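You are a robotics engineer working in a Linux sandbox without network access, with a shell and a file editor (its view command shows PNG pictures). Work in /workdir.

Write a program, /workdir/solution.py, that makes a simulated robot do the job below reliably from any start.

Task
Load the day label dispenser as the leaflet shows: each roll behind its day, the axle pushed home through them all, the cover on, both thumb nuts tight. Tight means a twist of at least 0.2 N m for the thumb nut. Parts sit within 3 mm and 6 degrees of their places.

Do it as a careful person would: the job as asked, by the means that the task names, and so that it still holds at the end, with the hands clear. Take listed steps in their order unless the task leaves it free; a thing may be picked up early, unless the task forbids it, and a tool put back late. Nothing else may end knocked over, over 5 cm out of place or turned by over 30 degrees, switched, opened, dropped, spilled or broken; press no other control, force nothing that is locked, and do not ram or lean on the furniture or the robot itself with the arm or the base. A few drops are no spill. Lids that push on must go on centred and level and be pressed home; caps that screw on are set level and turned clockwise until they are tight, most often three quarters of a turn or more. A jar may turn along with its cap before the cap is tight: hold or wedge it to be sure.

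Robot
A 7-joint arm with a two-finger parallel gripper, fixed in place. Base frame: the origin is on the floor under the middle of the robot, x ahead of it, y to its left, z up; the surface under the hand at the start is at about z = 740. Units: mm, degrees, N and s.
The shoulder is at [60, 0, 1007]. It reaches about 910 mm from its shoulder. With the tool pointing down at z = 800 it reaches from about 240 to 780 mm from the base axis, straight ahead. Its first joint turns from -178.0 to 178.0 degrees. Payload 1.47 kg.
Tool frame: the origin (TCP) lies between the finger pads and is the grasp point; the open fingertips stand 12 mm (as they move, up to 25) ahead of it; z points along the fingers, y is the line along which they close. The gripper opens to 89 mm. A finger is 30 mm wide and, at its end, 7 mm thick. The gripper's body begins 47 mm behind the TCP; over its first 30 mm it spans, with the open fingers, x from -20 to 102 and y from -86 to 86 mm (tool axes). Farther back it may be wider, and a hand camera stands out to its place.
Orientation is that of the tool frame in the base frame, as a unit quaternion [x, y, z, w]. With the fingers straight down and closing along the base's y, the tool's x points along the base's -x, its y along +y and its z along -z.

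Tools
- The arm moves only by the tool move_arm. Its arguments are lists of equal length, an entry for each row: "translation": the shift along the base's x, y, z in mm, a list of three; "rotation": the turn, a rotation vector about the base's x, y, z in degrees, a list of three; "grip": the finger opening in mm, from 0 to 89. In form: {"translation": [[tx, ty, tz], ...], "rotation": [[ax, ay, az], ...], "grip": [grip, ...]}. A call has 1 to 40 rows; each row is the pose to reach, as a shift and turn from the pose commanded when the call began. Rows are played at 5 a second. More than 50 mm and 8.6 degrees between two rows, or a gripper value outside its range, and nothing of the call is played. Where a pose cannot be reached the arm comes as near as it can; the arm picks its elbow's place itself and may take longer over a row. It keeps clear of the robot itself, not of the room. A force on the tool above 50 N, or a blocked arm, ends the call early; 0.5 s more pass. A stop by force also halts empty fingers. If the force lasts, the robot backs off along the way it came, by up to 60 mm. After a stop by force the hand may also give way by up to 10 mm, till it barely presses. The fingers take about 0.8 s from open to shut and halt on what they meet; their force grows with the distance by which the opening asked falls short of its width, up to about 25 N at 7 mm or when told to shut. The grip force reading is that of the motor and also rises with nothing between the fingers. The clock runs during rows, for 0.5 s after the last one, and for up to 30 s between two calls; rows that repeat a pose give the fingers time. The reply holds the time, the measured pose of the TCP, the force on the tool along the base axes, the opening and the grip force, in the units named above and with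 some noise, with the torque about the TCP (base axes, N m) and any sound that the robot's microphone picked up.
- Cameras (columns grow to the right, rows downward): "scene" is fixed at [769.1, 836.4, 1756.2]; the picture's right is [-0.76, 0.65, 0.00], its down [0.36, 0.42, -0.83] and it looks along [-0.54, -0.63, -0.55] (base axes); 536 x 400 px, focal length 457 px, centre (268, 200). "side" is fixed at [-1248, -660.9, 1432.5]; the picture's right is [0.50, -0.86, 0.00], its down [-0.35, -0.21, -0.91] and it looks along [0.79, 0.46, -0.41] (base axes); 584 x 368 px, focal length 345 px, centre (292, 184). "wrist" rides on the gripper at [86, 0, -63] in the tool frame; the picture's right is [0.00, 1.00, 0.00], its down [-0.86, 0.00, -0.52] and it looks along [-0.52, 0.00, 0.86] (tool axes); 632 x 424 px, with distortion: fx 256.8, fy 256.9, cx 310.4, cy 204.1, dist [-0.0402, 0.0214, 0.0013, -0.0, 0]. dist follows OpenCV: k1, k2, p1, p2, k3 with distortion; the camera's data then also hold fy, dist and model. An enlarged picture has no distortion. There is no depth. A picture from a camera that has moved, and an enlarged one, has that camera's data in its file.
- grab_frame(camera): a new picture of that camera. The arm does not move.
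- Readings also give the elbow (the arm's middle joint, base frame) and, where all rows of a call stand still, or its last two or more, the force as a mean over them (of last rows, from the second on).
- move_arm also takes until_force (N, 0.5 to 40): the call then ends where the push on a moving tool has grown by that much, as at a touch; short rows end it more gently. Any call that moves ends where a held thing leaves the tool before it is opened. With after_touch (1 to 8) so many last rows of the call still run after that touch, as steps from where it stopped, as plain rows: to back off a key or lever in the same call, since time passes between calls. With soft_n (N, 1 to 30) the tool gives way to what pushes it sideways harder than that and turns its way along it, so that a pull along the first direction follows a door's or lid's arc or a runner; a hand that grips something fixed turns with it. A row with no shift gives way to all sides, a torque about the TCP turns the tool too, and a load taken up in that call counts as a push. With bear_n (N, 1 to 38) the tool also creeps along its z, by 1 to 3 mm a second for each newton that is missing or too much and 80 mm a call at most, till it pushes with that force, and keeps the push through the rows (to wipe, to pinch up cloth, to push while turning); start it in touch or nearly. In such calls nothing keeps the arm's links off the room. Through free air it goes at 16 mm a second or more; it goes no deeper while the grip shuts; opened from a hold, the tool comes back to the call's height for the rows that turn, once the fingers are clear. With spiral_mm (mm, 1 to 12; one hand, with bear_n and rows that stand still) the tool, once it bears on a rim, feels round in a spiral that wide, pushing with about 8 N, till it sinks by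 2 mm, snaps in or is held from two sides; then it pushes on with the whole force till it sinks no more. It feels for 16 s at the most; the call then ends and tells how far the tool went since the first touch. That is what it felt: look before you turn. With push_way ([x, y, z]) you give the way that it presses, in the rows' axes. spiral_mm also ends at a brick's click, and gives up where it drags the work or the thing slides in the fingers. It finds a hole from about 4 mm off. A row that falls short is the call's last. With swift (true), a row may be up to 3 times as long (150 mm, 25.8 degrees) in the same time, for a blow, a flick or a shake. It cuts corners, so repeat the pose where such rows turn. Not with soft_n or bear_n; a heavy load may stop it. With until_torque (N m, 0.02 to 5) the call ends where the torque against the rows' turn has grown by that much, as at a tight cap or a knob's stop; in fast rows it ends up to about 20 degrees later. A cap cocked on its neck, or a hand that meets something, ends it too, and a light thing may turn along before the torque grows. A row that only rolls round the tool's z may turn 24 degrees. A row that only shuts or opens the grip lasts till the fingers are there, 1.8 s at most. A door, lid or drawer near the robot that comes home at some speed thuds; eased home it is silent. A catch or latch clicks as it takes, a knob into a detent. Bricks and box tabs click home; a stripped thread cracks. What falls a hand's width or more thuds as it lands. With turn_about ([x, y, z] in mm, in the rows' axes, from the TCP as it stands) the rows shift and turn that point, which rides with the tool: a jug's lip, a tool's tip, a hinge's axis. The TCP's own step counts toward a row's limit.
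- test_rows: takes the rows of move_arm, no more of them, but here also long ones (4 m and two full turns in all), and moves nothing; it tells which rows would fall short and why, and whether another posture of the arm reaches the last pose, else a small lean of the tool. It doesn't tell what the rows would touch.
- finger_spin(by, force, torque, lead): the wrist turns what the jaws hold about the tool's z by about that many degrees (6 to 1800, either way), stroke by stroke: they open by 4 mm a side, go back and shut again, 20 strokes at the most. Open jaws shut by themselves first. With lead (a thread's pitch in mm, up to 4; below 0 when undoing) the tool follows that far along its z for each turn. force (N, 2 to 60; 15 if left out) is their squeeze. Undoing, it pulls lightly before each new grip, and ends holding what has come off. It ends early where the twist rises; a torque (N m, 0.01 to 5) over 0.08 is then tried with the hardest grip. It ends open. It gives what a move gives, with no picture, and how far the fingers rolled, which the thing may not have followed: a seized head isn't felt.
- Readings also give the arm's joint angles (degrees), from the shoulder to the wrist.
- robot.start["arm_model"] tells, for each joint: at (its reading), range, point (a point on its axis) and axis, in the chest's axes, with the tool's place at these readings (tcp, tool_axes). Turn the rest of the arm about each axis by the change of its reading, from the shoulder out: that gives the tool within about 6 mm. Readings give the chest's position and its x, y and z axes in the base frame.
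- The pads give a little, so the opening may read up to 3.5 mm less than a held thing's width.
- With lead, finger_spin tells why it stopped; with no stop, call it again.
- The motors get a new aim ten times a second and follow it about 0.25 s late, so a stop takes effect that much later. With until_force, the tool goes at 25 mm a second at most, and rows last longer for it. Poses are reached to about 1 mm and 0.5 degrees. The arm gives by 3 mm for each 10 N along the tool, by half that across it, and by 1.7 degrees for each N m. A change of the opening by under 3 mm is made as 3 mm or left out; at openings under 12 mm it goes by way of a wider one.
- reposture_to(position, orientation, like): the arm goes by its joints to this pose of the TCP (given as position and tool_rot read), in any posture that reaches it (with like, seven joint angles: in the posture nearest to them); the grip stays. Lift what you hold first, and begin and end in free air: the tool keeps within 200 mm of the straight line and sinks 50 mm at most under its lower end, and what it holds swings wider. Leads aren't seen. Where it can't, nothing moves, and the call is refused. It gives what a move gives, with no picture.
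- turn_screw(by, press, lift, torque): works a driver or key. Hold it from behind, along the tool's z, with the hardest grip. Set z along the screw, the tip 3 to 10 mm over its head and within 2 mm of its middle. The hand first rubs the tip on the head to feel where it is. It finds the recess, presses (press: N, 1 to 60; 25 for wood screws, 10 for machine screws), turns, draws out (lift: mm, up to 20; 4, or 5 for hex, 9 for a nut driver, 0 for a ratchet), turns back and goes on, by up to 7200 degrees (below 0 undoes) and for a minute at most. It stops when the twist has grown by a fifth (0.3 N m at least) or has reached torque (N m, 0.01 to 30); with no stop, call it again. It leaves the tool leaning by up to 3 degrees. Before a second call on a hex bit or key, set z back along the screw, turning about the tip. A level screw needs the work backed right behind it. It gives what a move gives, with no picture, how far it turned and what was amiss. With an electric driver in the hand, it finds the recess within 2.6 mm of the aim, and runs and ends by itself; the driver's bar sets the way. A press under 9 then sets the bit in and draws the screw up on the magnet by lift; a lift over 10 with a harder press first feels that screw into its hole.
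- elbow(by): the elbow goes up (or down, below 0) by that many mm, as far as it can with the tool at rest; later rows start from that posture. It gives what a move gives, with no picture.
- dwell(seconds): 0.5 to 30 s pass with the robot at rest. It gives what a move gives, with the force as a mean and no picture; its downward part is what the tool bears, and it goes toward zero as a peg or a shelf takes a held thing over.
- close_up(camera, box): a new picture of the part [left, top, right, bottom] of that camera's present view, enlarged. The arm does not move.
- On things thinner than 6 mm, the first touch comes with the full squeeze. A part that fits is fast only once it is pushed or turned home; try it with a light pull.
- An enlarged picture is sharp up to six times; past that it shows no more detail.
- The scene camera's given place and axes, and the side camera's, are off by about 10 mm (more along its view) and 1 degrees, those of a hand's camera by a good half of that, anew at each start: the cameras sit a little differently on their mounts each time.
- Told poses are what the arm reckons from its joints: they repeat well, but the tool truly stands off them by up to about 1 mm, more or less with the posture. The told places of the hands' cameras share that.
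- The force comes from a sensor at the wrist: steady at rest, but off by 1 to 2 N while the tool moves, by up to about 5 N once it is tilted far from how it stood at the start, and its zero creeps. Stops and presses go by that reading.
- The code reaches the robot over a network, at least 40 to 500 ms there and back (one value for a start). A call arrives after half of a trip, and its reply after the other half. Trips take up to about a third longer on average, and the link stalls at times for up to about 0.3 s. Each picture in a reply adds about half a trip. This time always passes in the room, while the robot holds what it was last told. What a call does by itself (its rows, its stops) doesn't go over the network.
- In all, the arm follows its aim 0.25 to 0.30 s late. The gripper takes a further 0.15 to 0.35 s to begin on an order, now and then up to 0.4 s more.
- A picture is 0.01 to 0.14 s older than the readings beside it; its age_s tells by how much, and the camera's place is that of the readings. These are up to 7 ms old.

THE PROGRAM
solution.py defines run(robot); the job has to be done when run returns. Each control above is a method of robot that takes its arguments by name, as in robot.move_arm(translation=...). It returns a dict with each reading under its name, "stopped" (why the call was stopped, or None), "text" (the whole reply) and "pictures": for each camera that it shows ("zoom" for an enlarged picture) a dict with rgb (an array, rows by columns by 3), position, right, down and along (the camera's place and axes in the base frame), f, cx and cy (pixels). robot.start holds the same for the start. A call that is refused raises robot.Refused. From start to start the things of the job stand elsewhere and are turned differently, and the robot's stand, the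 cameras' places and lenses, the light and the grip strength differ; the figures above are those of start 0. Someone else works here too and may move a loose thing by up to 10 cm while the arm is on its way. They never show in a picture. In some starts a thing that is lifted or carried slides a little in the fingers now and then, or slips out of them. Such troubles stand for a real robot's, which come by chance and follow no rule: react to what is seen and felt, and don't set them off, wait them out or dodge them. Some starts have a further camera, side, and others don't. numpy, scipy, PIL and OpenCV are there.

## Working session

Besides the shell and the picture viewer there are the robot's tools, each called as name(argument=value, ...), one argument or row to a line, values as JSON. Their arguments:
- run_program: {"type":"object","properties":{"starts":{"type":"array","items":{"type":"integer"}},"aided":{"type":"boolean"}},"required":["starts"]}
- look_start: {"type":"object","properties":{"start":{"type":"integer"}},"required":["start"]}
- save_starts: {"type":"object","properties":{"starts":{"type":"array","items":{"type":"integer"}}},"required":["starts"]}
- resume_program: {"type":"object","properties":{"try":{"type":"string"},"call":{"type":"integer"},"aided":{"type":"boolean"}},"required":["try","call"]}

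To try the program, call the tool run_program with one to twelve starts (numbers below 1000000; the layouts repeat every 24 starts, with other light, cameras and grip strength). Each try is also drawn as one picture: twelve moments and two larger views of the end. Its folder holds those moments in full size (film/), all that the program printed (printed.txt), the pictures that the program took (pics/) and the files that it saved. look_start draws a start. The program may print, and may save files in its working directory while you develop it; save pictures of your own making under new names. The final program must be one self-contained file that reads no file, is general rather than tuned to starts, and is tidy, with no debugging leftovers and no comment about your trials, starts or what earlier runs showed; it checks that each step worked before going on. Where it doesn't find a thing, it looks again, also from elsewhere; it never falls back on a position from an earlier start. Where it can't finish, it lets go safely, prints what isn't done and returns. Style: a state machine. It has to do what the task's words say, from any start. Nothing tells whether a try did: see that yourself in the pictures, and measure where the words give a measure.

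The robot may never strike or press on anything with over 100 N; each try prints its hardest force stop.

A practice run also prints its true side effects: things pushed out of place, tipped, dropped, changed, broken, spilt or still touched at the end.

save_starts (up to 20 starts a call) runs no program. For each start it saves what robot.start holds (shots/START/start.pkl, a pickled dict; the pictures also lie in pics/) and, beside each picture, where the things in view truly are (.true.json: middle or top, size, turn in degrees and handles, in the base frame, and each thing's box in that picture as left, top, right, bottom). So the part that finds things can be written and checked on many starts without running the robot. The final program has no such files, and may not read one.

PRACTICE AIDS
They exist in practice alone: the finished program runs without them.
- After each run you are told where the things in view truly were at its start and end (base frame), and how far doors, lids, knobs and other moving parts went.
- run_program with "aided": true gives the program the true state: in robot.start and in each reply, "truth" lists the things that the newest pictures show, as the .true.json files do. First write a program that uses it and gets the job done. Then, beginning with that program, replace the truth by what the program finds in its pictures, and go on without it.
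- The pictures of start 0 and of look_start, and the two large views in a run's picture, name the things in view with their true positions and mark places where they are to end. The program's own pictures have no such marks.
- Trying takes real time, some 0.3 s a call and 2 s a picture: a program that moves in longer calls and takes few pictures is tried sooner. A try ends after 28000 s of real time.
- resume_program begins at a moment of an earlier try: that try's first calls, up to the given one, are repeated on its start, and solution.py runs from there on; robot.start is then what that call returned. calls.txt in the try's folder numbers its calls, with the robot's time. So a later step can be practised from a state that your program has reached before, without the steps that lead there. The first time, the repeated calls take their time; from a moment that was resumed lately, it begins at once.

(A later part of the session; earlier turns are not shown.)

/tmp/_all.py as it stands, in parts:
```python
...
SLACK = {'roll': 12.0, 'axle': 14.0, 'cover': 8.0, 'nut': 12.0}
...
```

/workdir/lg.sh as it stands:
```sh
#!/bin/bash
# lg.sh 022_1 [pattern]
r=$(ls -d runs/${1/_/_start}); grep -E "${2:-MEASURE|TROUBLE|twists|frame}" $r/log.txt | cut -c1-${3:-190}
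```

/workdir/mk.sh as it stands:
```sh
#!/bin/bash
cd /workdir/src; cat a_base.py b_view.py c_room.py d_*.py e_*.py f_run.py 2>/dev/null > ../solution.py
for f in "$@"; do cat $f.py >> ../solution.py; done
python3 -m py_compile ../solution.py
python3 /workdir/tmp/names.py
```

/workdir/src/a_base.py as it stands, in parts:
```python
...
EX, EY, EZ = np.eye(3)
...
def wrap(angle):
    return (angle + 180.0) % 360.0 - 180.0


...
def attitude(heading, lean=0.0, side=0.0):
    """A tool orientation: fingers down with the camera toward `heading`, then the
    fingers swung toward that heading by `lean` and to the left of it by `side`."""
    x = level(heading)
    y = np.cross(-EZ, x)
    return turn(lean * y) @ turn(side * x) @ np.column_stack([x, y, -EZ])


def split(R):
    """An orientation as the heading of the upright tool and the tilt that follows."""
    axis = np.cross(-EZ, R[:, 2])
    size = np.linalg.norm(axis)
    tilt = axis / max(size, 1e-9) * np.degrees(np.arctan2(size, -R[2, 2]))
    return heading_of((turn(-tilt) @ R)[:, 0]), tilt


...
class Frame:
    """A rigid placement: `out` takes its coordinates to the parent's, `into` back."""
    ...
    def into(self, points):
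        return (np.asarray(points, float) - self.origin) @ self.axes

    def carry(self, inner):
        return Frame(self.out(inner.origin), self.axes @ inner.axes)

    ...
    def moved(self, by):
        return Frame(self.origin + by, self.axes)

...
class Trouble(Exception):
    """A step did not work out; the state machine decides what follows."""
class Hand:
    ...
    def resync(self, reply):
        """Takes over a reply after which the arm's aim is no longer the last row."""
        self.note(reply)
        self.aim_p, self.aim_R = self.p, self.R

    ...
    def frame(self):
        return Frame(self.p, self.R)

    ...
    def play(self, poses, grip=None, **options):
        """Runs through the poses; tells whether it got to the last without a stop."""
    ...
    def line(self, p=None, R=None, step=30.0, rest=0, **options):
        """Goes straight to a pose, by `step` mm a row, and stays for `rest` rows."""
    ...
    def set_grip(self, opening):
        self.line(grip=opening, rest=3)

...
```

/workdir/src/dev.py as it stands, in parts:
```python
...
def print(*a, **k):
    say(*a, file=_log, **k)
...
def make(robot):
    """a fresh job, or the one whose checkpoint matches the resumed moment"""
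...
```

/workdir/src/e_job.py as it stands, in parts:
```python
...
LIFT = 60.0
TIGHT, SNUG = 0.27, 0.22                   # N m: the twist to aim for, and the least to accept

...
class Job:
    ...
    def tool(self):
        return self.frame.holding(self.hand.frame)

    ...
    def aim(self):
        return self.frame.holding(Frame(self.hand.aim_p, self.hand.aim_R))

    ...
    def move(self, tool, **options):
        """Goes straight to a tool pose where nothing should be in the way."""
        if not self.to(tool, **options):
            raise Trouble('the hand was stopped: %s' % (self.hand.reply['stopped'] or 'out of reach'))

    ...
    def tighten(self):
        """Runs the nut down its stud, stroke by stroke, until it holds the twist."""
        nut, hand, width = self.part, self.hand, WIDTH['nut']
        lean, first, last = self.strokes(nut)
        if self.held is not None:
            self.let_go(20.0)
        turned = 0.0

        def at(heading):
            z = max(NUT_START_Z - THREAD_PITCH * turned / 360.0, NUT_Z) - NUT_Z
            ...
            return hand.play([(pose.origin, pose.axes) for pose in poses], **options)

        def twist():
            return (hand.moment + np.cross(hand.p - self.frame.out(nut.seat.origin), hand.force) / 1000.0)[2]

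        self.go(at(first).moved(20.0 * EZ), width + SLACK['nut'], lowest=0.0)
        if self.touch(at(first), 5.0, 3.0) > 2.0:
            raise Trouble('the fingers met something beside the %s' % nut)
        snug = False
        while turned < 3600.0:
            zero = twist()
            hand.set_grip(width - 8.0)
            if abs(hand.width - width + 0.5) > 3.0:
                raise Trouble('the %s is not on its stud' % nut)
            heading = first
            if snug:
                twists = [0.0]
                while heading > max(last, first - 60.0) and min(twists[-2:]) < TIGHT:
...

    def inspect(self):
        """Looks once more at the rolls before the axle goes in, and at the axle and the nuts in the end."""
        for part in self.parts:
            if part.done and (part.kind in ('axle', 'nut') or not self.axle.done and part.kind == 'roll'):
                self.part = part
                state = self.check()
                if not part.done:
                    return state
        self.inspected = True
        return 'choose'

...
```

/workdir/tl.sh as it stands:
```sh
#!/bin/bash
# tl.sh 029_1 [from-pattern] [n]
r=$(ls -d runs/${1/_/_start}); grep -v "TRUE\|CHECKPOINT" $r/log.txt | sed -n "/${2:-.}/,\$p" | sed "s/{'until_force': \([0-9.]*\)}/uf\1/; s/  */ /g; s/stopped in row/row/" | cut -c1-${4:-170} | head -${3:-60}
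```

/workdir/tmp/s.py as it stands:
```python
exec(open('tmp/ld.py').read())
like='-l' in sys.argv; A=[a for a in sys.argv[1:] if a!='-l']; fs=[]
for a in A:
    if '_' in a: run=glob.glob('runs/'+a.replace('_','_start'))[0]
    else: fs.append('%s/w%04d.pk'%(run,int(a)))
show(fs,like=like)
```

resume_program(
  try="030_start1",
  call=270,
  aided=true,
)

```text
start 1: the program ran to its end; ended at 865 s after 203 calls; force stops 0; side effects: dl nut1 is still touched; picture: runs/031_start1/film.png
truly, at the start (base frame, mm): blue label roll middle [570.0, -343.0, 770.0], turned 0.0 degrees; yellow label roll middle [656.0, -259.0, 770.0], turned 0.0 degrees; red label roll middle [570.0, -399.0, 770.0], turned 0.0 degrees; brown label roll middle [570.0, -231.0, 770.0], turned 0.0 degrees; green label roll middle [656.0, -371.0, 770.0], turned 0.0 degrees; orange label roll middle [570.0, -287.0, 770.0], turned 0.0 degrees; black label roll middle [656.0, -315.0, 770.0], turned 0.0 degrees; axle rod middle [421.0, -94.0, 748.0], turned 22.0 degrees; clear cover middle [691.0, 57.0, 755.0], turned -79.0 degrees; thumb nut middle [473.0, -265.0, 748.0], turned -72.0 degrees; thumb nut middle [380.0, -232.0, 748.0], turned -95.0 degrees
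truly, at the end (base frame, mm): blue label roll middle [606.0, 69.0, 786.0], turned 0.0 degrees; yellow label roll middle [606.0, 38.0, 786.0], turned 0.0 degrees; red label roll middle [605.0, 7.0, 786.0], turned 0.0 degrees; brown label roll middle [603.0, -24.0, 786.0], turned 0.0 degrees; green label roll middle [603.0, -55.0, 786.0], turned 0.0 degrees; orange label roll middle [603.0, -86.0, 786.0], turned 0.0 degrees; black label roll middle [603.0, -118.0, 786.0], turned 0.0 degrees; clear cover middle [605.0, -24.0, 821.0], turned -90.0 degrees; thumb nut middle [473.0, -265.0, 748.0], turned -72.0 degrees; thumb nut middle [605.0, 92.0, 832.0], turned -84.0 degrees; spacer sleeve middle [650.0, 340.0, 752.0], turned -90.0 degrees; bearing ring middle [550.0, 340.0, 745.0], turned -90.0 degrees; spindle nut middle [750.0, 340.0, 749.0], turned -90.0 degrees; day label leaflet middle [895.0, -69.0, 873.0], turned -94.0 degrees
resume from /workdir/runs/030_start1/c0230.ck 9.730000000000024
```

```bash
cd /workdir && cut -c1-400 runs/031_start1/log.txt | head -70
```

```text
t: 687.0
position: [605.5, 92.6, 851.3]
tool_rot: [0.426, 0.905, 0.002, 0.001]
force: [-1.0, -0.3, 0.8]
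mean force: [-0.08, -0.24, 0.16]
moment: [-0.03, -0.01, 0.01]
grip_width: 26.7
grip_force: 27.6
joint angles: [-27.1, 29.6, 41.9, 105.7, -24.0, 53.6, -104.0]
elbow: [235.0, -50.0, 1242.9]
chest position: [0.0, -0.1, 1007.1]
chest axes: [[1.0, 0.0, 0.0], [0.0, 1.0, 0.0], [0.0, 0.0, 1.0]]
start (-47.0, 832.0, 0)
turned 3 tool 2.8 (-50.0, 832.0, 0) [0.05 0.03 0.02 0.  ] 26.7 [-0.7 -3.   0. ]
turned 6 tool 5.9 (-52.0, 832.0, 0) [ 0.02  0.03 -0.02 -0.01] 26.7 [ 0.4 -3.   0. ]
turned 9 tool 8.8 (-55.0, 832.0, 0) [0.09 0.01 0.08 0.02] 26.7 [-0.5 -3.2  0.3]
turned 12 tool 12.0 (-57.0, 832.0, 0) [0.09 0.04 0.03 0.04] 26.7 [-0.2 -3.9  0.2]
turned 15 tool 14.8 (-58.0, 832.0, 0) [0.04 0.01 0.   0.  ] 26.7 [-0.3 -3.2  0.5]
turned 18 tool 17.8 (-58.0, 832.0, 0) [-0.01  0.01 -0.07 -0.08] 26.5 [-0.2  1.4  0.5]
turned 21 tool 21.0 (-59.0, 832.0, 0) [ 0.06 -0.02  0.04  0.01] 26.5 [ 0.1 -0.6  0.4]
turned 24 tool 23.9 (-61.0, 832.0, 0) [0.09 0.07 0.05 0.  ] 26.5 [ 0.2 -0.   0.5]
turned 27 tool 26.7 (-64.0, 832.0, 0) [0.1  0.02 0.02 0.04] 25.9 [0.4 0.2 0.4]
turned 30 tool 29.8 (-66.0, 832.0, 0) [0.19 0.07 0.07 0.06] 25.9 [ 0.5 -0.   0.4]
turned 33 tool 32.7 (-68.0, 832.0, 0) [0.11 0.06 0.   0.05] 25.9 [0.5 0.3 0.6]
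turned 36 tool 35.7 (-71.0, 832.0, 0) [0.13 0.06 0.06 0.08] 25.9 [0.5 0.  0. ]
turned 39 tool 38.9 (-73.0, 832.0, 0) [0.2  0.09 0.1  0.04] 25.9 [0.4 0.1 0.4]
turned 42 tool 41.7 (-75.0, 832.0, 0) [0.28 0.1  0.15 0.02] 26.5 [ 0.5 -0.2  0.3]
turned 45 tool 44.7 (-77.0, 832.0, 0) [0.17 0.06 0.05 0.01] 26.5 [ 0.4 -0.3  0. ]
turned 48 tool 47.6 (-79.0, 832.0, 0) [0.26 0.08 0.05 0.04] 26.5 [-0.  -0.5 -0.2]
turned 51 tool 50.8 (-80.0, 832.0, 0) [0.17 0.08 0.08 0.14] 26.7 [ 0.7  2.9 -0.1]
turned 54 tool 53.8 (-80.0, 832.0, 0) [0.13 0.2  0.15 0.08] 26.7 [ 0.5  0.3 -0.1]
turned 57 tool 56.7 (-80.0, 832.0, 0) [0.18 0.07 0.05 0.06] 26.7 [ 0.4 -0.  -0.1]
turned 60 tool 59.9 (-81.0, 832.0, 0) [ 0.14  0.1   0.07 -0.04] 26.7 [ 0.8  0.4 -0.2]
turned 63 tool 62.8 (-81.0, 832.0, 0) [ 0.11 -0.03 -0.03 -0.1 ] 26.7 [ 0.1 -0.   0. ]
turned 66 tool 65.8 (-81.0, 832.0, 0) [ 0.14 -0.04  0.02 -0.03] 26.7 [0.4 0.1 0.2]
turned 69 tool 68.9 (-81.0, 832.0, 0) [-0.09 -0.03 -0.09 -0.11] 26.7 [1.  0.5 0.3]
turned 72 tool 71.8 (-80.0, 832.0, 0) [ 0.   -0.08 -0.11 -0.11] 26.5 [ 0.4 -0.3  0.5]
turned 75 tool 74.7 (-81.0, 832.0, 0) [0.15 0.12 0.06 0.  ] 25.9 [0.1 0.1 0.2]
turned 78 tool 77.8 (-81.0, 832.0, 0) [0.15 0.1  0.13 0.06] 26.5 [0.8 0.1 0. ]
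turned 81 tool 80.5 (-82.0, 832.0, 0) [0.24 0.17 0.21 0.01] 26.5 [ 3.4 -0.8 -0.2]
turned 84 tool 83.9 (-82.0, 832.0, 0) [0.23 0.25 0.07 0.1 ] 26.7 [3.5 0.  0. ]
turned 87 tool 86.5 (-82.0, 832.0, 0) [0.1  0.2  0.06 0.12] 26.7 [-0.  -0.1  0.1]
turned 90 tool 89.6 (-83.0, 832.0, 0) [ 0.21  0.17  0.1  -0.06] 26.7 [ 0.4 -0.1 -0.2]
turned 93 tool 92.8 (-83.0, 832.0, 0) [ 0.18  0.01 -0.05  0.01] 26.7 [ 2.8 -0.2 -0.1]
turned 96 tool 95.8 (-83.0, 832.0, 0) [ 0.07 -0.04 -0.01  0.03] 26.7 [-0.3 -0.4 -0.1]
turned 99 tool 98.8 (-83.0, 832.0, 0) [ 0.01 -0.09  0.02 -0.09] 26.7 [ 0.4  0.  -0. ]
turned 102 tool 102.0 (-83.0, 832.0, 0) [-0.02 -0.1   0.01  0.  ] 26.5 [-0.2 -0.3  0.2]
turned 105 tool 105.1 (-83.0, 832.0, 0) [ 0.1   0.07 -0.12 -0.13] 26.5 [0.3 0.1 0.3]
turned 108 tool 107.7 (-83.0, 832.0, 0) [ 0.17  0.11 -0.06 -0.05] 25.9 [ 0.  -0.3 -0. ]
turned 111 tool 110.7 (-83.0, 832.0, 0) [0.37 0.05 0.02 0.05] 26.5 [ 3.1 -0.3  0. ]
turned 114 tool 113.6 (-84.0, 832.0, 0) [ 0.25  0.28 -0.03  0.14] 26.5 [-0.1 -0.5  0.4]
turned 117 tool 116.7 (-84.0, 832.0, 0) [0.22 0.17 0.02 0.18] 26.7 [ 0.1 -0.5 -0.1]
turned 120 tool 119.8 (-84.0, 832.0, 0) [ 0.14  0.1  -0.01 -0.04] 26.7 [ 2.7 -0.2 -0.2]
```

```bash
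cd /workdir && cat > src/x9.py <<'EOF'
def run(robot):
    J, state = make(robot); robot = J.robot; H = J.hand; robot.verbose = False
    H.resync(robot.start); H.grip = 39.0; J.held = None
    nut = J.parts[9]
    h0 = J.tool.heading; z = J.tool.origin[2]
    def at(h):
        p = J.frame.carry(Frame([116.6, 0, z], attitude(h))); return (p.origin, p.axes)
    def yaw():
        robot.close_up(camera='wrist', box=[250, 200, 360, 280])
        T = [t for t in robot.fresh if 'thumb' in t['name']]
        t = min(T, key=lambda t: np.linalg.norm(J.frame.into(t['centre']) - nut.seat.origin))
        return t['yaw']
    def rel():
        return wrap(J.tool.heading - h0)
    def sweep(b, pace, **o):
        a = rel(); hs = np.linspace(a, b, int(abs(b - a) / pace) + 2)[1:]
        return H.play([at(h0 + h) for h in hs], **o)
    def undo():
        H.set_grip(39); sweep(-110, 8); H.set_grip(19); sweep(-50, 3); H.set_grip(39); sweep(-10, 8); H.line(rest=2)
        print('undone to', yaw())
    print('start', yaw())
    # thresholds at a slow pace
    H.set_grip(19)
    for thr in (0.1, 0.15, 0.2, 0.25, 0.3, 0.35, 0.4):
        H.line(rest=8); z0 = H.moment[2]
        ok = sweep(rel() - 38, 1.0, until_torque=thr)
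        print('thr', thr, 'zero', z0, 'stopped' if not ok else 'ran', 'tool %.1f' % rel(), 'nut', yaw(), H.moment, H.width)
        if rel() < -170: break
    undo()
    for pace in (3.0, 8.0):
        H.set_grip(19)
        for k in range(3):
            sweep(rel() - 70, pace); print('pace', pace, 'tool %.1f' % rel(), 'nut', yaw(), H.moment, H.width, [l for l in H.reply['text'].split('\n') if 'sound' in l or 'heard' in l])
        undo()
    for tq in (0.25, 0.4):
        sweep(-100, 8); H.line(rest=2)
        r = robot.finger_spin(by=200, force=15, torque=tq, lead=1.0); H.resync(r); H.grip = H.width
        print('spin', tq, 'nut', yaw(), [l for l in r['text'].split('\n') if l.split(':')[0] not in ('t', 'position', 'tool_rot', 'force', 'joint angles', 'elbow', 'chest position', 'chest axes')])
        undo()
EOF
./mk.sh dev x9
```

```text
(no output)
```

resume_program(
  try="030_start1",
  call=270,
  aided=true,
)

```text
start 1: the program ran to its end; ended at 859 s after 85 calls; force stops 0; side effects: none; picture: runs/032_start1/film.png
truly, at the start (base frame, mm): blue label roll middle [570.0, -343.0, 770.0], turned 0.0 degrees; yellow label roll middle [656.0, -259.0, 770.0], turned 0.0 degrees; red label roll middle [570.0, -399.0, 770.0], turned 0.0 degrees; brown label roll middle [570.0, -231.0, 770.0], turned 0.0 degrees; green label roll middle [656.0, -371.0, 770.0], turned 0.0 degrees; orange label roll middle [570.0, -287.0, 770.0], turned 0.0 degrees; black label roll middle [656.0, -315.0, 770.0], turned 0.0 degrees; axle rod middle [421.0, -94.0, 748.0], turned 22.0 degrees; clear cover middle [691.0, 57.0, 755.0], turned -79.0 degrees; thumb nut middle [473.0, -265.0, 748.0], turned -72.0 degrees; thumb nut middle [380.0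, -232.0, 748.0], turned -95.0 degrees
truly, at the end (base frame, mm): blue label roll middle [606.0, 69.0, 786.0], turned 0.0 degrees; yellow label roll middle [606.0, 38.0, 786.0], turned 0.0 degrees; red label roll middle [605.0, 7.0, 786.0], turned 0.0 degrees; brown label roll middle [603.0, -24.0, 786.0], turned 0.0 degrees; green label roll middle [603.0, -55.0, 786.0], turned 0.0 degrees; orange label roll middle [603.0, -86.0, 786.0], turned 0.0 degrees; black label roll middle [603.0, -118.0, 786.0], turned 0.0 degrees; clear cover middle [605.0, -24.0, 821.0], turned -90.0 degrees; thumb nut middle [473.0, -265.0, 748.0], turned -72.0 degrees; thumb nut middle [605.0, 92.0, 832.0], turned -81.0 degrees; spacer sleeve middle [650.0, 340.0, 752.0], turned -90.0 degrees; bearing ring middle [550.0, 340.0, 745.0], turned -90.0 degrees; spindle nut middle [750.0, 340.0, 749.0], turned -90.0 degrees; day label leaflet middle [895.0, -69.0, 873.0], turned -94.0 degrees
resume from /workdir/runs/030_start1/c0230.ck 9.730000000000024
```

```bash
cd /workdir && grep -v "^   \[" runs/032_start1/log.txt | cut -c1-520 | head -40
```

```text
start -47.0
thr 0.1 zero 0.02 stopped tool -0.9 nut -48.0 [ 0.02  0.03 -0.05] 26.7
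thr 0.15 zero -0.02 stopped tool -11.3 nut -58.0 [ 0.07 -0.12 -0.1 ] 26.7
thr 0.2 zero -0.06 stopped tool -27.6 nut -64.0 [-0.06  0.23 -0.16] 25.9
thr 0.25 zero 0.01 stopped tool -31.5 nut -67.0 [ 0.11  0.03 -0.21] 25.9
thr 0.3 zero 0.02 stopped tool -33.7 nut -69.0 [ 0.11 -0.01 -0.08] 25.9
thr 0.35 zero -0.03 stopped tool -40.4 nut -74.0 [ 0.09 -0.21 -0.1 ] 26.5
thr 0.4 zero -0.03 stopped tool -43.4 nut -77.0 [-0.05  0.   -0.11] 26.5
undone to -26.0
pace 3.0 tool -78.5 nut -78.0 [-0.06  0.02  0.33] 26.7 []
pace 3.0 tool -147.9 nut -79.0 [0.   0.   0.23] 26.7 []
pace 3.0 tool 142.8 nut -80.0 [0.04 0.   0.1 ] 26.7 []
undone to -80.0
pace 8.0 tool 22.0 nut -80.0 [-0.14  0.09 -0.02] 26.7 []
pace 8.0 tool 22.0 nut -80.0 [-0.2   0.13 -0.06] 26.7 []
pace 8.0 tool 22.0 nut -80.0 [-0.15  0.06 -0.04] 26.7 []
undone to -80.0
spin 0.25 nut -80.0 ['mean force: [0.25, -0.07, -0.23]', 'moment: [0.02, 0.0, 0.0]', 'grip_width: 40.0', 'grip_force: 0.1', 'fingers rolled: 0.0', 'strokes: 2', 'stopped: the twist at the wrist rose to the torque asked for']
undone to -29.0
spin 0.4 nut -81.0 ['mean force: [0.2, -0.53, -0.77]', 'moment: [-0.04, 0.01, -0.01]', 'grip_width: 40.8', 'grip_force: 0.1', 'fingers rolled: 200.0', 'strokes: 2']
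undone to -81.0
```

```bash
cd /workdir && ./lg.sh 029_1 "MEASURE.*MON nut" 220; python3 - <<'EOF'
p='/workdir/src/e_job.py'; s=open(p).read()
i=s.index("        snug = False\n        while turned"); j=s.index("    def inspect(self):")
s=s[:i]+'''        snug, twists = False, []
        while sum(t > SNUG for t in twists) < 9 or sum(t > TIGHT for t in twists) < 2:
            if turned > 3600.0:
                raise Trouble('the %s does not come tight' % nut)
            zero = twist()
            hand.set_grip(width - 8.0)
            if abs(hand.width - width + 0.5) > 3.0:
                raise Trouble('the %s is not on its stud' % nut)
            if snug:
                heading, felt = first, []
                while heading - 10.0 >= max(last, first - 140.0):
                    if not sweep(heading, heading - 10.0, 3.5):
                        raise Trouble('the hand was stopped at the %s' % nut)
                    heading -= 10.0
                    felt.append(twist() - zero)
                print('twists', np.round(felt, 2))
                snug = max(felt) > SNUG
                twists = twists + felt if snug else []
            else:
                snug = not sweep(first, last, 8.0, until_torque=0.15)
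                heading = last + (self.tool.heading - last + 30.0) % 360.0 - 30.0 if snug else last
            turned += first - heading
            hand.set_grip(width + SLACK['nut'])
            sweep(heading, first, 8.0, rest=2)
        self.move(self.aim.moved(LIFT * EZ), step=10.0, until_force=10.0)
        return 'check'

'''+s[j:]
s=s.replace("TIGHT, SNUG = 0.27, 0.22                   # N m: the twist to aim for, and the least to accept","SNUG, TIGHT = 0.1, 0.21                    # N m: a nut that has reached the cover, and one that is tight")
s=s.replace('"""Runs the nut down its stud, stroke by stroke, until it holds the twist."""','"""Runs the nut down its stud, stroke by stroke, and on until it holds the twist and the pads slip on it."""')
open(p,'w').write(s)
EOF
./mk.sh dev m
```

```text
  MEASURE w0219 MON nut q 1.00 [-206.8  224.5    8.3] moved [ 0.8 -0.8  0.3] [-0. -0. -0.] h -80.8 z 90.0 err [ 0.9 -1.5  0.1] true yaw 174.9 tilt 0
  MEASURE w0219 MON nut q 1.00 [-206.7  224.6    8. ] moved [ 0. -0.  0.] [-0. -0. -0.] h -102.5 z 90.0 err [ 1.  -1.4 -0.2] true yaw 174.9 tilt 0
  MEASURE w0225 MON nut q 1.00 [116.5   0.3 115.4] moved [ 0.2  0.2 -0.2] [ 0. -0. -0.] h 22.8 z 89.6 err [ 1.8  0.  -0.7] true yaw -140.1 tilt 1
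  MEASURE w0225 MON nut q 1.00 [116.4   1.  114.8] moved [ 0.   0.9 -0.9] [ 1.3  0.2 -0. ] h -63.8 z 88.7 err [ 1.6  0.7 -1.4] true yaw -140.1 tilt 1
  MEASURE w0485 MON nut q 1.00 [117.   -0.4  91.4] moved [-0.  -0.4 -0.6] [ 0.  0. -0.] h -86.9 z 90.0 err [ 1.2 -0.6 -0.8] true yaw -178.1 tilt 0
```

run_program(
  starts=[0,2,6,19],
  aided=true,
)

```text
start 0: the program ran to its end; ended at 980 s after 389 calls; force stops 0; side effects: none; picture: runs/033_start0/film.png
truly, at the start (base frame, mm): blue label roll middle [161.0, -646.0, 770.0], turned -45.0 degrees; yellow label roll middle [281.0, -647.0, 770.0], turned -45.0 degrees; red label roll middle [121.0, -685.0, 770.0], turned -45.0 degrees; brown label roll middle [240.0, -567.0, 770.0], turned -45.0 degrees; green label roll middle [202.0, -726.0, 770.0], turned -45.0 degrees; orange label roll middle [200.0, -606.0, 770.0], turned -45.0 degrees; black label roll middle [241.0, -687.0, 770.0], turned -45.0 degrees; axle rod middle [248.0, -314.0, 748.0], turned -136.0 degrees; clear cover middle [482.0, -518.0, 755.0], turned -135.0 degrees; thumb nut middle [139.0, -453.0, 748.0], turned -171.0 degrees; thumb nut middle [109.0, -600.0, 748.0], turned 40.0 degrees
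truly, at the end (base frame, mm): blue label roll middle [476.0, -380.0, 786.0], turned -45.0 degrees; yellow label roll middle [453.0, -401.0, 786.0], turned -45.0 degrees; red label roll middle [430.0, -423.0, 786.0], turned -45.0 degrees; brown label roll middle [409.0, -444.0, 786.0], turned -45.0 degrees; green label roll middle [389.0, -469.0, 786.0], turned 135.0 degrees; orange label roll middle [365.0, -489.0, 786.0], turned -45.0 degrees; black label roll middle [344.0, -510.0, 786.0], turned -45.0 degrees; axle rod middle [401.0, -455.0, 785.0], turned -135.0 degrees; clear cover middle [410.0, -446.0, 821.0], turned -135.0 degrees; thumb nut middle [327.0, -528.0, 832.0], turned 176.0 degrees; thumb nut middle [493.0, -363.0, 832.0], turned 41.0 degrees; day label leaflet middle [443.0, -782.0, 873.0], turned -134.0 degrees
T220 take the fingers did not close on the MON nut
end done calls 388 t 979.6 []

start 2: the program ran to its end; ended at 999 s after 431 calls; force stops 0; side effects: none; picture: runs/033_start2/film.png
truly, at the start (base frame, mm): blue label roll middle [161.0, -646.0, 770.0], turned -45.0 degrees; yellow label roll middle [281.0, -647.0, 770.0], turned -45.0 degrees; red label roll middle [121.0, -685.0, 770.0], turned -45.0 degrees; brown label roll middle [240.0, -567.0, 770.0], turned -45.0 degrees; green label roll middle [202.0, -726.0, 770.0], turned -45.0 degrees; orange label roll middle [200.0, -606.0, 770.0], turned -45.0 degrees; black label roll middle [242.0, -687.0, 770.0], turned -45.0 degrees; axle rod middle [284.0, -297.0, 748.0], turned -42.0 degrees; clear cover middle [505.0, -515.0, 755.0], turned -137.0 degrees; thumb nut middle [174.0, -458.0, 748.0], turned -103.0 degrees; thumb nut middle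 [77.0, -444.0, 748.0], turned -147.0 degrees; day label leaflet middle [484.0, -761.0, 873.0], turned -137.0 degrees
truly, at the end (base frame, mm): blue label roll middle [474.0, -380.0, 786.0], turned -45.0 degrees; yellow label roll middle [452.0, -401.0, 786.0], turned -46.0 degrees; red label roll middle [431.0, -424.0, 786.0], turned -45.0 degrees; brown label roll middle [408.0, -445.0, 786.0], turned -45.0 degrees; green label roll middle [388.0, -469.0, 786.0], turned 135.0 degrees; orange label roll middle [366.0, -490.0, 786.0], turned -44.0 degrees; black label roll middle [343.0, -511.0, 786.0], turned -45.0 degrees; axle rod middle [400.0, -455.0, 785.0], turned -135.0 degrees; clear cover middle [410.0, -445.0, 821.0], turned -135.0 degrees; thumb nut middle [493.0, -363.0, 832.0], turned -80.0 degrees; thumb nut middle [327.0, -528.0, 832.0], turned -150.0 degrees; day label leaflet middle [484.0, -761.0, 873.0], turned -137.0 degrees
end done calls 430 t 998.7 []

start 6: the program ran to its end; ended at 1589 s after 634 calls; force stops 0; side effects: none; picture: runs/033_start6/film.png
truly, at the start (base frame, mm): blue label roll middle [457.0, 179.0, 770.0], turned -90.0 degrees; yellow label roll middle [541.0, 93.0, 770.0], turned -90.0 degrees; red label roll middle [401.0, 179.0, 770.0], turned -90.0 degrees; brown label roll middle [569.0, 179.0, 770.0], turned -90.0 degrees; green label roll middle [429.0, 93.0, 770.0], turned -90.0 degrees; orange label roll middle [513.0, 179.0, 770.0], turned -90.0 degrees; black label roll middle [485.0, 93.0, 770.0], turned -90.0 degrees; axle rod middle [678.0, 315.0, 748.0], turned 173.0 degrees; clear cover middle [756.0, 41.0, 755.0], turned 179.0 degrees; thumb nut middle [511.0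, 268.0, 748.0], turned -171.0 degrees; thumb nut middle [486.0, 362.0, 748.0], turned 174.0 degrees
truly, at the end (base frame, mm): blue label roll middle [868.0, 143.0, 786.0], turned 90.0 degrees; yellow label roll middle [837.0, 143.0, 786.0], turned 90.0 degrees; red label roll middle [807.0, 146.0, 786.0], turned 90.0 degrees; brown label roll middle [776.0, 146.0, 786.0], turned -90.0 degrees; green label roll middle [745.0, 146.0, 786.0], turned -90.0 degrees; orange label roll middle [713.0, 145.0, 786.0], turned -87.0 degrees; black label roll middle [683.0, 146.0, 786.0], turned -90.0 degrees; axle rod middle [761.0, 144.0, 785.0], turned 180.0 degrees; clear cover middle [774.0, 145.0, 821.0], turned 180.0 degrees; thumb nut middle [658.0, 145.0, 832.0], turned 147.0 degrees; thumb nut middle [892.0, 145.0, 832.0], turned 116.0 degrees; day label leaflet middle [665.0, -143.0, 873.0], turned -177.0 degrees
T89 fit_roll the red roll did not go down into its place
T121 fit_roll the red roll did not go down into its place
T154 fit_roll the red roll did not go down into its place
T187 fit_roll the red roll did not go down into its place
T339 fit_cover the cover is not seen in the fingers
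end done calls 633 t 1588.2 []

start 19: the program ran to its end; ended at 106 s after 81 calls; force stops 0; side effects: none; picture: runs/033_start19/film.png
truly, at the start (base frame, mm): blue label roll middle [457.0, 79.0, 770.0], turned -90.0 degrees; yellow label roll middle [541.0, -7.0, 770.0], turned -90.0 degrees; red label roll middle [401.0, 79.0, 770.0], turned -90.0 degrees; brown label roll middle [569.0, 79.0, 770.0], turned -90.0 degrees; green label roll middle [429.0, -7.0, 770.0], turned -90.0 degrees; orange label roll middle [513.0, 79.0, 770.0], turned -90.0 degrees; black label roll middle [485.0, -7.0, 770.0], turned -90.0 degrees; axle rod middle [710.0, 225.0, 748.0], turned -159.0 degrees; clear cover middle [775.0, -41.0, 755.0], turned -178.0 degrees; thumb nut middle [545.0, 208.0, 748.0], turned -157.0 degrees; thumb nut middle [456.0, 210.0, 748.0], turned -76.0 degrees
truly, at the end (base frame, mm): blue label roll middle [457.0, 79.0, 770.0], turned -90.0 degrees; yellow label roll middle [541.0, -7.0, 770.0], turned -90.0 degrees; red label roll middle [401.0, 79.0, 770.0], turned -90.0 degrees; brown label roll middle [569.0, 79.0, 770.0], turned -90.0 degrees; green label roll middle [429.0, -7.0, 770.0], turned -90.0 degrees; orange label roll middle [513.0, 79.0, 770.0], turned -90.0 degrees; black label roll middle [485.0, -7.0, 770.0], turned -90.0 degrees; axle rod middle [710.0, 225.0, 748.0], turned -159.0 degrees; clear cover middle [775.0, -41.0, 755.0], turned -178.0 degrees; thumb nut middle [545.0, 208.0, 748.0], turned -157.0 degrees; thumb nut middle [456.0, 210.0, 748.0], turned -76.0 degrees
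T37 take the blue roll cannot be reached where it lies
T44 take the blue roll cannot be reached where it lies
T51 take the blue roll cannot be reached where it lies
T58 take the blue roll cannot be reached where it lies
T65 take the blue roll cannot be reached where it lies
T72 take the blue roll cannot be reached where it lies
T79 take the blue roll cannot be reached where it lies
end take calls 80 t 104.0 ['blue roll', 'yellow roll', 'red roll', 'brown roll', 'green roll', 'orange roll', 'black roll', 'axle', 'cover', 'MON nut', 'SUN nut']
```

```bash
cd /workdir; cat > tmp/rep.py <<'EOF'
import sys,re,glob
for pat in sys.argv[1:]:
  for d in sorted(glob.glob('/workdir/runs/%s_*'%pat), key=lambda s:int(s.split('start')[1])):
    L=open(d+'/log.txt').read().split('\n'); st=''; setyaw={}; endyaw={}; low=[]; extra=[]
    for l in L:
        if l.startswith('STATE'): st=l.split()[1]
        m=re.match(r'  MEASURE (w\d+) (.*?) q ([\d.]+) .*?(?:true yaw (\S+))?(?: tilt \d+)?$',l)
        if m:
            n,part,q,y=m.groups()
            if 'nut' in part and y:
                if st=='fit_nut': setyaw[part]=float(y)
                if st in('check','inspect'): endyaw[part]=float(y)
            if st in('take','check','inspect','push_axle') and float(q)<0.8: low.append('%s:%s:%s:%s'%(n,st,part.split()[0],q))
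    dl={p:round((setyaw[p]-endyaw[p]+90)%360-90) for p in endyaw if p in setyaw}
    end=[l for l in L if l.startswith('END')]
    print(d.split('/')[-1], end[0][4:40] if end else 'NO END', 'nuts', list(dl.values()), 'low', low[:6], *[l[6:] for l in L if l.startswith('FINAL')])
EOF
python3 tmp/rep.py 033; grep -h twists runs/033_start{0,2,6}/log.txt | cut -c1-150; ./tl.sh 033_6 "STATE take red" 34 210
```

```text
033_start0 done calls 388 t 979.6 [] nuts [29, 28] low ['w0167:inspect:black:0.79']
033_start2 done calls 430 t 998.7 [] nuts [21, 24] low ['w0176:inspect:black:0.73']
033_start6 done calls 633 t 1588.2 [] nuts [29, 28] low ['w0294:inspect:black:0.78', 'w0628:inspect:axle:0.77']
033_start19 take calls 80 t 104.0 ['blue roll',  nuts [] low []
twists [ 0.17  0.29  0.22  0.13  0.2   0.27  0.14  0.09  0.27  0.17  0.07  0.26  0.18 -0.03]
twists [ 0.23  0.28  0.18  0.04  0.29  0.13 -0.08  0.29  0.18  0.07  0.32  0.23  0.06  0.33]
twists [0.05 0.17 0.21 0.17 0.04 0.21 0.18 0.08 0.23 0.19 0.08 0.19 0.19 0.02]
twists [0.22 0.2  0.12 0.21 0.15 0.08 0.26 0.22 0.15 0.18 0.13 0.13 0.1  0.23]
twists [0.19 0.17 0.17 0.25 0.16 0.06 0.28]
twists [0.26 0.15 0.02 0.24 0.11 0.01 0.21]
twists [0.05 0.17 0.29 0.24 0.08 0.14 0.21 0.16 0.18 0.21 0.14 0.08 0.2  0.15]
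STATE take red roll t=154
 [68 t=157.9] 15 p=[-394.7 56.4 114.4] F=[-0.2 0.3 -0.5] M=[-0.03 -0.08 0.02] w=81.9 gf=0.2 
 MEASURE w0069 red roll q 0.94 [-373.6 34. 31.3] moved [0.2 0. 1.2] [ 0. 0.1 -0.1] h -0.0 z -0.0 err [1.1 0. 1.5] true yaw -89.9 tilt 90
 MEASURE w0069 red roll q 0.98 [-374.1 33.7 30. ] moved [0. 0.1 0. ] [ 0. -0. 0.2] h 0.2 z 0.0 err [ 0.6 -0.2 0.2] true yaw -89.9 tilt 90
 [70 t=160.4] 4 p=[-392.3 50.9 94.9] F=[-0.3 0.2 -0.4] M=[-0.03 -0.08 0.01] w=63.9 gf=0.1 
 [71 t=164.2] 14 uf5.0 p=[-384.2 37.2 42.8] F=[-0.6 0.1 -0.2] M=[-0.02 -0.11 0.02] w=63.9 gf=0.1 
 [72 t=166.5] 4 p=[-384.3 37.3 42.8] F=[-0.6 0.1 -0.2] M=[-0.03 -0.08 0.02] w=50.8 gf=21.7 
 [73 t=169.8] 6 uf15.0 p=[-384.2 37.2 102.4] F=[-0.5 0.1 -0.7] M=[-0.02 -0.08 0.02] w=50.8 gf=21.5 
STATE fit_roll red roll t=170
 [74 t=174.0] 16 p=[ 20.5 -3.9 142.3] F=[ 0.5 -0.3 -0.2] M=[0.07 0.02 0.02] w=50.8 gf=21.1 
 MEASURE w0075 red roll q 0.99 [ 30.6 -0.1 130.4] moved [ 0. -0.8 0.5] [ 0. -0. -0.] h 0.1 z -0.0 err [ 0.2 -1. 0.5] true yaw 90.1 tilt 90
 MEASURE w0075 red roll q 1.00 [ 30.7 -0.1 130.5] moved [ 0.1 -0.8 0.6] [ 0. -0.2 -0.1] h 0.1 z 0.1 err [ 0.3 -1.1 0.6] true yaw 90.1 tilt 90
 [76 t=175.9] 2 p=[ 20.4 -3.9 142.3] F=[ 0.2 -0.5 -0.3] M=[0.07 0.02 0.02] w=50.8 gf=21.2 
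 [77 t=183.4] 32 uf3.0 p=[20.9 -4.7 66.9] F=[ 0.1 -0.7 -0.5] M=[0.1 0.02 0.02] w=50.8 gf=21.5 row 32: TOUCH 
 [78 t=185.0] 5 uf3.0 p=[20.9 -4.4 67.1] F=[ 0.1 -0.7 0.3] M=[0.08 0.03 0.02] w=50.8 gf=21.7 row 4: TOUCH 
 [79 t=188.1] 11 p=[ 20.6 -4.2 141.3] F=[ 0.1 -0.4 -0.6] M=[0.06 0.02 0.02] w=50.8 gf=21.2 
 MEASURE w0080 red roll q 0.85 [ 31.2 -0.1 129.7] moved [ 0.4 -0.2 0.1] [ 0. -0. -0.] h 0.1 z -0.0 err [ 0.8 -1. 0.8] true yaw 90.1 tilt 90
 MEASURE w0080 red roll q 0.85 [ 31.2 -0.1 129.7] moved [ 0.5 -0.2 0.2] [ 0. -0. -0.] h 0.1 z -0.0 err [ 0.8 -1. 0.9] true yaw 90.1 tilt 90
 [81 t=190.1] 2 p=[ 21.9 -3.5 141.1] F=[ 0.1 -0.5 -0.5] M=[0.08 0.02 0.02] w=50.8 gf=21.6 
 [82 t=197.5] 32 uf3.0 p=[22.2 -3.5 67.5] F=[ 0.1 -0.4 -0.4] M=[0.09 0.01 0.02] w=50.8 gf=21.3 row 32: TOUCH 
 [83 t=199.1] 5 uf3.0 p=[21.4 -5. 66.8] F=[-0.1 -1.4 0. ] M=[0.05 0.03 0.02] w=50.8 gf=22.1 row 4: TOUCH 
 [84 t=202.2] 11 p=[ 21.7 -4.4 141.7] F=[ 0.1 -0.4 -0.7] M=[0.07 0.01 0.02] w=50.8 gf=21.4 
 MEASURE w0085 red roll q 0.99 [ 31.9 -0.4 130. ] moved [-0.4 -0.2 -0.1] [-0. 0. 0.] h 0.0 z 0.1 err [ 0.5 -1.3 1.2] true yaw 90.1 tilt 90
 MEASURE w0085 red roll q 0.99 [ 31.9 -0.4 130. ] moved [-0.4 -0.2 -0.1] [-0. 0.1 0. ] h 0.0 z -0.0 err [ 0.5 -1.3 1.2] true yaw 90.1 tilt 90
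 [86 t=204.2] 2 p=[ 19.2 -4.1 141.4] F=[ 0.3 -0.5 -0.7] M=[0.09 0.04 0.02] w=50.8 gf=21.7 
 [87 t=211.5] 32 uf3.0 p=[19.7 -3.8 67.1] F=[ 0.4 -0.4 0.4] M=[0.06 0.01 0.01] w=50.8 gf=21.3 row 32: TOUCH 
 [88 t=213.1] 5 uf3.0 p=[19.7 -3.9 67. ] F=[ 0.3 -0.4 0.4] M=[0.07 0.02 0.02] w=50.8 gf=21.7 row 4: TOUCH 
 [89 t=216.2] 11 p=[ 19.5 -4.4 141.2] F=[ 0.1 -0.4 -0.7] M=[0.07 0. 0.02] w=50.8 gf=21.2 
TROUBLE fit_roll red roll the red roll did not go down into its place
Setback: the red roll did not go down into its place.
STATE recover red roll t=216
 [91 t=218.2] 3 p=[ 19.5 -4.1 141.2] F=[ 0.1 -0.5 -0.6] M=[0.07 0.02 0.01] w=50.8 gf=21.4 
 [92 t=221.5] 8 uf10.0 p=[ 19.2 -4.1 200.6] F=[ 0.3 -0.4 -0.4] M=[0.06 0.04 0.02] w=50.8 gf=21.7 
STATE set_aside red roll t=222
```

```bash
cd /workdir && for s in 0 2 6; do grep -B3 twists runs/033_start$s/log.txt | grep gf= | tail -2 | cut -c1-140; done; grep "CHECKPOINT tighten" runs/033_start2/log.txt; grep -B16 -m1 twists runs/033_start2/log.txt | head -4 | cut -c1-170; python3 tmp/s.py 033_6 75 80 >/dev/null; ./lg.sh 033_6 "MEASURE.*(blue|yellow|red|brown)" 170 | grep -v "w00[0-3]" | awk 'NR%2==0' | head -30
```

```text
   [375 t=950.4] 3  p=[-118.1   -0.3  112.7] F=[-3.1  0.9 -0.3] M=[-0.1  -0.1   0.06] w=26.2 gf=24.7   
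   [376 t=951.7] 3  p=[-118.4   -0.3  112.8] F=[-4.  -0.8 -0.3] M=[0.02 0.05 0.33] w=26.2 gf=24.6   
   [415 t=969.6] 3  p=[-115.8   -0.4  112.1] F=[ 1.4 -2.  -0.4] M=[-0.04 -0.18  0.09] w=25.9 gf=16.3   
   [416 t=970.9] 3  p=[-115.3    0.2  112. ] F=[ 2.4 -0.3 -0.3] M=[ 0.09 -0.04  0.22] w=26.9 gf=17.3   
   [620 t=1553.9] 3  p=[-117.     0.2  111.8] F=[-1.4 -1.2 -0.2] M=[ 0.15 -0.18  0.16] w=26.9 gf=21.5   
   [621 t=1555.4] 3  p=[-117.     0.1  111.8] F=[-0.7 -0.7 -0.1] M=[-0.04 -0.1   0.11] w=26.9 gf=21.6   
CHECKPOINT tighten 251 496.2
CHECKPOINT tighten 357 770.5
   [295 t=673.9] 4  p=[117.6  -0.  112.2] F=[-0.1 -0.2  0. ] M=[ 0.02 -0.02  0.  ] w=38.4 gf=0.0   
   [296 t=675.8] 4  p=[117.4   0.3 112.2] F=[-0.5  0.7  0.3] M=[ 0.08 -0.03 -0.01] w=26.9 gf=20.1   
   [297 t=677.8] 3  p=[116.5   0.3 112.2] F=[-2.6  1.   0.1] M=[ 0.   -0.1   0.05] w=26.4 gf=15.5   
   [298 t=679.0] 3  p=[116.2   0.6 112.1] F=[-3.2  1.6  0.4] M=[ 0.01 -0.07  0.17] w=25.9 gf=15.2   
  MEASURE w0043 blue roll q 0.92 [ 92.3  -0.5 130. ] moved [-0.3 -0.3 -0.1] [0.  0.2 0.1] h -0.1 z -0.3 err [ 0.9 -0.6  0.2] true yaw 91.1 tilt 90
  MEASURE w0053 yellow roll q 1.00 [-233.6  -51.9   32. ] moved [0.  0.1 1.9] [ 0.  -0.2  0.1] h 0.0 z -0.1 err [ 0.9 -0.2  2.2] true yaw -89.9 tilt 90
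  MEASURE w0059 yellow roll q 1.00 [ 62.3   0.2 130.1] moved [ 0.4 -0.6  0.1] [ 0.  -0.1 -0. ] h 0.0 z 0.2 err [ 1.  -0.8  0.2] true yaw 90.1 tilt 90
  MEASURE w0066 yellow roll q 0.97 [61.5 -1.8 46.1] moved [-0.5 -1.8  0.1] [ 0. -0. -0.] h -0.0 z 0.0 err [ 0.2 -0.8  0.3] true yaw 90.1 tilt 90
  MEASURE w0069 red roll q 0.98 [-374.1   33.7   30. ] moved [0.  0.1 0. ] [ 0.  -0.   0.2] h 0.2 z 0.0 err [ 0.6 -0.2  0.2] true yaw -89.9 tilt 90
  MEASURE w0075 red roll q 1.00 [ 30.7  -0.1 130.5] moved [ 0.1 -0.8  0.6] [ 0.  -0.2 -0.1] h 0.1 z 0.1 err [ 0.3 -1.1  0.6] true yaw 90.1 tilt 90
  MEASURE w0080 red roll q 0.85 [ 31.2  -0.1 129.7] moved [ 0.5 -0.2  0.2] [ 0. -0. -0.] h 0.1 z -0.0 err [ 0.8 -1.   0.9] true yaw 90.1 tilt 90
  MEASURE w0085 red roll q 0.99 [ 31.9  -0.4 130. ] moved [-0.4 -0.2 -0.1] [-0.   0.1  0. ] h 0.0 z -0.0 err [ 0.5 -1.3  1.2] true yaw 90.1 tilt 90
  MEASURE w0101 red roll q 0.94 [-374.5   34.    30. ] moved [0.  0.1 0. ] [-0.  -0.   0.1] h 0.2 z 0.1 err [ 0.2 -0.9  0.2] true yaw -89.9 tilt 90
  MEASURE w0107 red roll q 0.99 [ 31.5  -0.3 130.9] moved [ 0.8 -0.8  1. ] [0.  0.1 0. ] h -0.1 z -0.1 err [ 1.1 -1.3  1. ] true yaw 90.1 tilt 90
  MEASURE w0112 red roll q 0.92 [ 30.9   0.1 129.7] moved [-0.  -0.1 -0.3] [0. 0. 0.] h -0.1 z 0.0 err [ 0.5 -0.8  0.8] true yaw 90.1 tilt 90
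  MEASURE w0117 red roll q 0.90 [ 32.4  -0.6 130.3] moved [-0.1 -0.1  0.4] [-0. -0. -0.] h -0.1 z -0.0 err [ 1.  -0.5  0.5] true yaw 90.1 tilt 90
  MEASURE w0133 red roll q 0.94 [-374.5   34.    30. ] moved [0.  0.1 0. ] [ 0.  -0.   0.2] h 0.1 z -0.1 err [ 0.2 -0.9  0.2] true yaw -89.9 tilt 90
  MEASURE w0139 red roll q 0.92 [ 31.2  -0.2 130.5] moved [ 0.2 -0.5  0.3] [ 0.  -0.3 -0.1] h 0.0 z 0.3 err [ 0.8 -1.1  0.7] true yaw 90.1 tilt 90
  MEASURE w0144 red roll q 0.92 [ 31.2  -0.3 130. ] moved [ 0.  -0.1 -0.1] [ 0.  -0.1 -0. ] h 0.1 z 0.1 err [ 0.8 -1.2  1.2] true yaw 90.1 tilt 90
  MEASURE w0149 red roll q 0.99 [ 32.5  -0.1 131.2] moved [ 0.1 -0.4 -0. ] [ 0.  -0.1 -0. ] h 0.1 z 0.2 err [ 1.1 -1.   1.4] true yaw 90.1 tilt 90
  MEASURE w0166 red roll q 0.99 [-374.8   33.9   30. ] moved [-0.   0.1  0. ] [-0.  -0.   0.1] h 0.1 z 0.1 err [ 0.9 -1.1  0.2] true yaw -89.9 tilt 90
  MEASURE w0172 red roll q 0.99 [ 31.7  -0.5 130.3] moved [ 0.5 -0.4  0.2] [0.  0.2 0.1] h -0.3 z -0.2 err [ 1.3 -0.4  0.4] true yaw 90.1 tilt 90
  MEASURE w0177 red roll q 0.93 [ 31.1  -0.9 130.1] moved [ 0.1 -0.3  0.1] [0.  0.1 0.1] h -0.4 z -0.2 err [ 0.7 -0.8  0.3] true yaw 90.1 tilt 90
  MEASURE w0182 red roll q 0.99 [ 32.7  -0.6 129.7] moved [ 0.1 -0.3 -0.2] [0.  0.2 0.1] h -0.4 z -0.3 err [ 1.4 -1.5  0.8] true yaw 90.1 tilt 90
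  MEASURE w0200 red roll q 0.99 [-374.1   33.9   30. ] moved [-0.   0.1  0. ] [ 0.  -0.   0.1] h 0.2 z 0.0 err [ 0.6 -1.   0.2] true yaw -89.9 tilt 90
  MEASURE w0207 red roll q 0.90 [ 30.2  -0.8 129.3] moved [-0.9 -0.6 -0.2] [ 0. -0. -0.] h -0.0 z 0.3 err [ 0.9 -0.7  0.5] true yaw 90.1 tilt 90
  MEASURE w0217 brown roll q 0.96 [-206.4   34.3   29.9] moved [-0.8  0.4 -0. ] [ 0.   0.1 -0.2] h -0.0 z 0.0 err [ 0.3 -0.   0.1] true yaw -89.9 tilt 90
  MEASURE w0223 brown roll q 0.91 [  0.5  -0.2 129.5] moved [ 0.  -0.4 -1.3] [-0.  0. -0.] h 0.4 z -0.1 err [ 0.1 -1.1 -0.3] true yaw -89.9 tilt 90
  MEASURE w0231 brown roll q 0.90 [ 1.3  1.4 45.9] moved [ 1.3  1.4 -0.1] [ 0.   0.1 -0.2] h -0.2 z -0.1 err [ 0.9 -0.4  0.1] true yaw -89.9 tilt 90
  MEASURE w0284 yellow roll q 0.97 [61.6 -1.6 46.1] moved [-0.4 -1.6  0.1] [ 0.  -0.1 -0.2] h -0.2 z 0.1 err [ 0.2 -0.6  0.2] true yaw 90.1 tilt 90
  MEASURE w0288 brown roll q 0.92 [ 1.2  1.4 46. ] moved [ 1.2  1.4 -0. ] [ 0.   0.  -0.2] h -0.2 z -0.0 err [ 0.8 -0.5  0.1] true yaw -89.9 tilt 90
```

View /workdir/tmp/a.png

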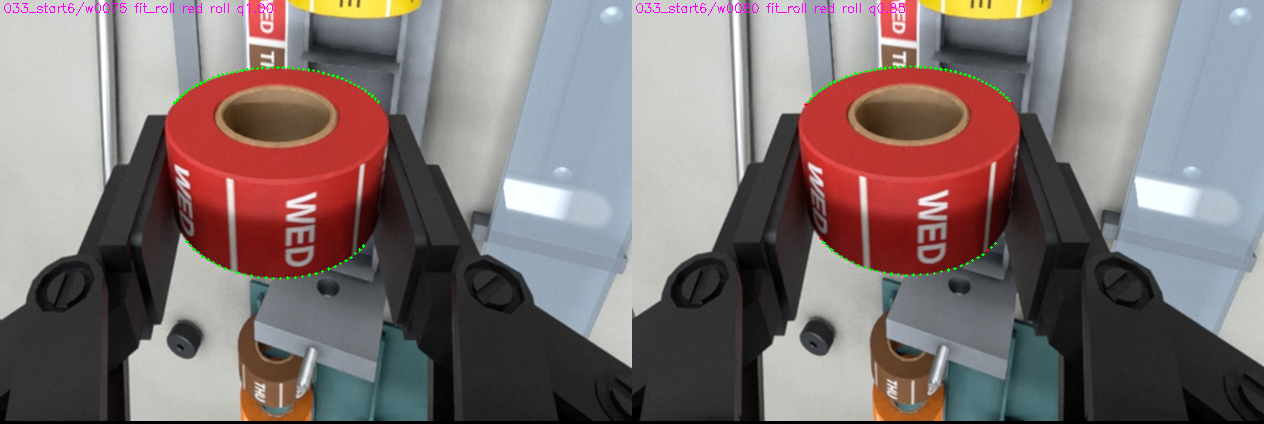

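```bash
cd /workdir && ./lg.sh 033_2 "MEASURE.*MON nut" 200 | tail -4 | cut -c1-30,100-; cat > src/x9.py <<'EOF'
def run(robot):
    J, state = make(robot); robot = J.robot; H = J.hand; robot.verbose = False
    H.resync(robot.start); H.grip = 39.0; J.held = None
    nut = J.parts[9]
    h0 = J.tool.heading; z = J.tool.origin[2]; cur = [0.0]
    def at(h):
        p = J.frame.carry(Frame([117.0, 0, z], attitude(h0 + h))); return (p.origin, p.axes)
    def yaw():
        robot.close_up(camera='wrist', box=[250, 200, 360, 280])
        T = [t for t in robot.fresh if 'thumb' in t['name']]
        t = min(T, key=lambda t: np.linalg.norm(J.frame.into(t['centre']) - nut.seat.origin))
        return round(wrap(t['yaw'] - J.frame.heading))
    def sweep(b, pace, rest=0, **o):
        hs = list(np.linspace(cur[0], b, int(np.ceil(abs(b - cur[0]) / pace)) + 1)[1:]) + [b] * rest; cur[0] = b
        return H.play([at(h) for h in hs], **o)
    def back():
        H.set_grip(39); sweep(0, 8, 2)
    def tell(s):
        print(s, 'nut', yaw(), 'M', H.moment[2], 'w', H.width, 'gf', H.reply['grip_force'], H.reply['stopped'])
    tell('start')
    for g in (19, 0):
        H.set_grip(g); tell('grip %d' % g); sweep(-70, 3.5); tell('70'); sweep(-140, 3.5); tell('140'); back()
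    H.set_grip(0); sweep(-200, 8); tell('pace 8'); back()
    H.set_grip(0); sweep(-200, 22); tell('pace 22'); back()
    H.set_grip(0); sweep(-40, 1); tell('pace 1'); sweep(-80, 1); tell('pace 1'); back()
    H.set_grip(0)
    for k in range(1, 31): sweep(-2 * k, 1, 2)
    tell('steps'); back()
    for k in range(6):
        H.set_grip(0); sweep(-30 - k * 6, 4); tell('regrip'); H.set_grip(39); sweep(-k * 6 - 6, 8, 1)
    sweep(-100, 8, 2)
    r = robot.finger_spin(by=200, force=60, torque=0.5, lead=1.0); H.resync(r); H.grip = H.width; tell('spin')
EOF
./mk.sh dev x9
```

```text
  MEASURE w0247 MON nut q 1.00 err [ 0.5 -2.  -0.9] true yaw -103.5 tilt 0
  MEASURE w0247 MON nut q 0.979.0 err [ 0.5 -1.3 -1.5] true yaw -103.5 tilt 0
  MEASURE w0315 MON nut q 1.00err [ 0.  -1.3  0.1] true yaw -124.5 tilt 0
  MEASURE w0425 MON nut q 1.00 err [-0.  -1.2  0.2] true yaw -124.5 tilt 0
```

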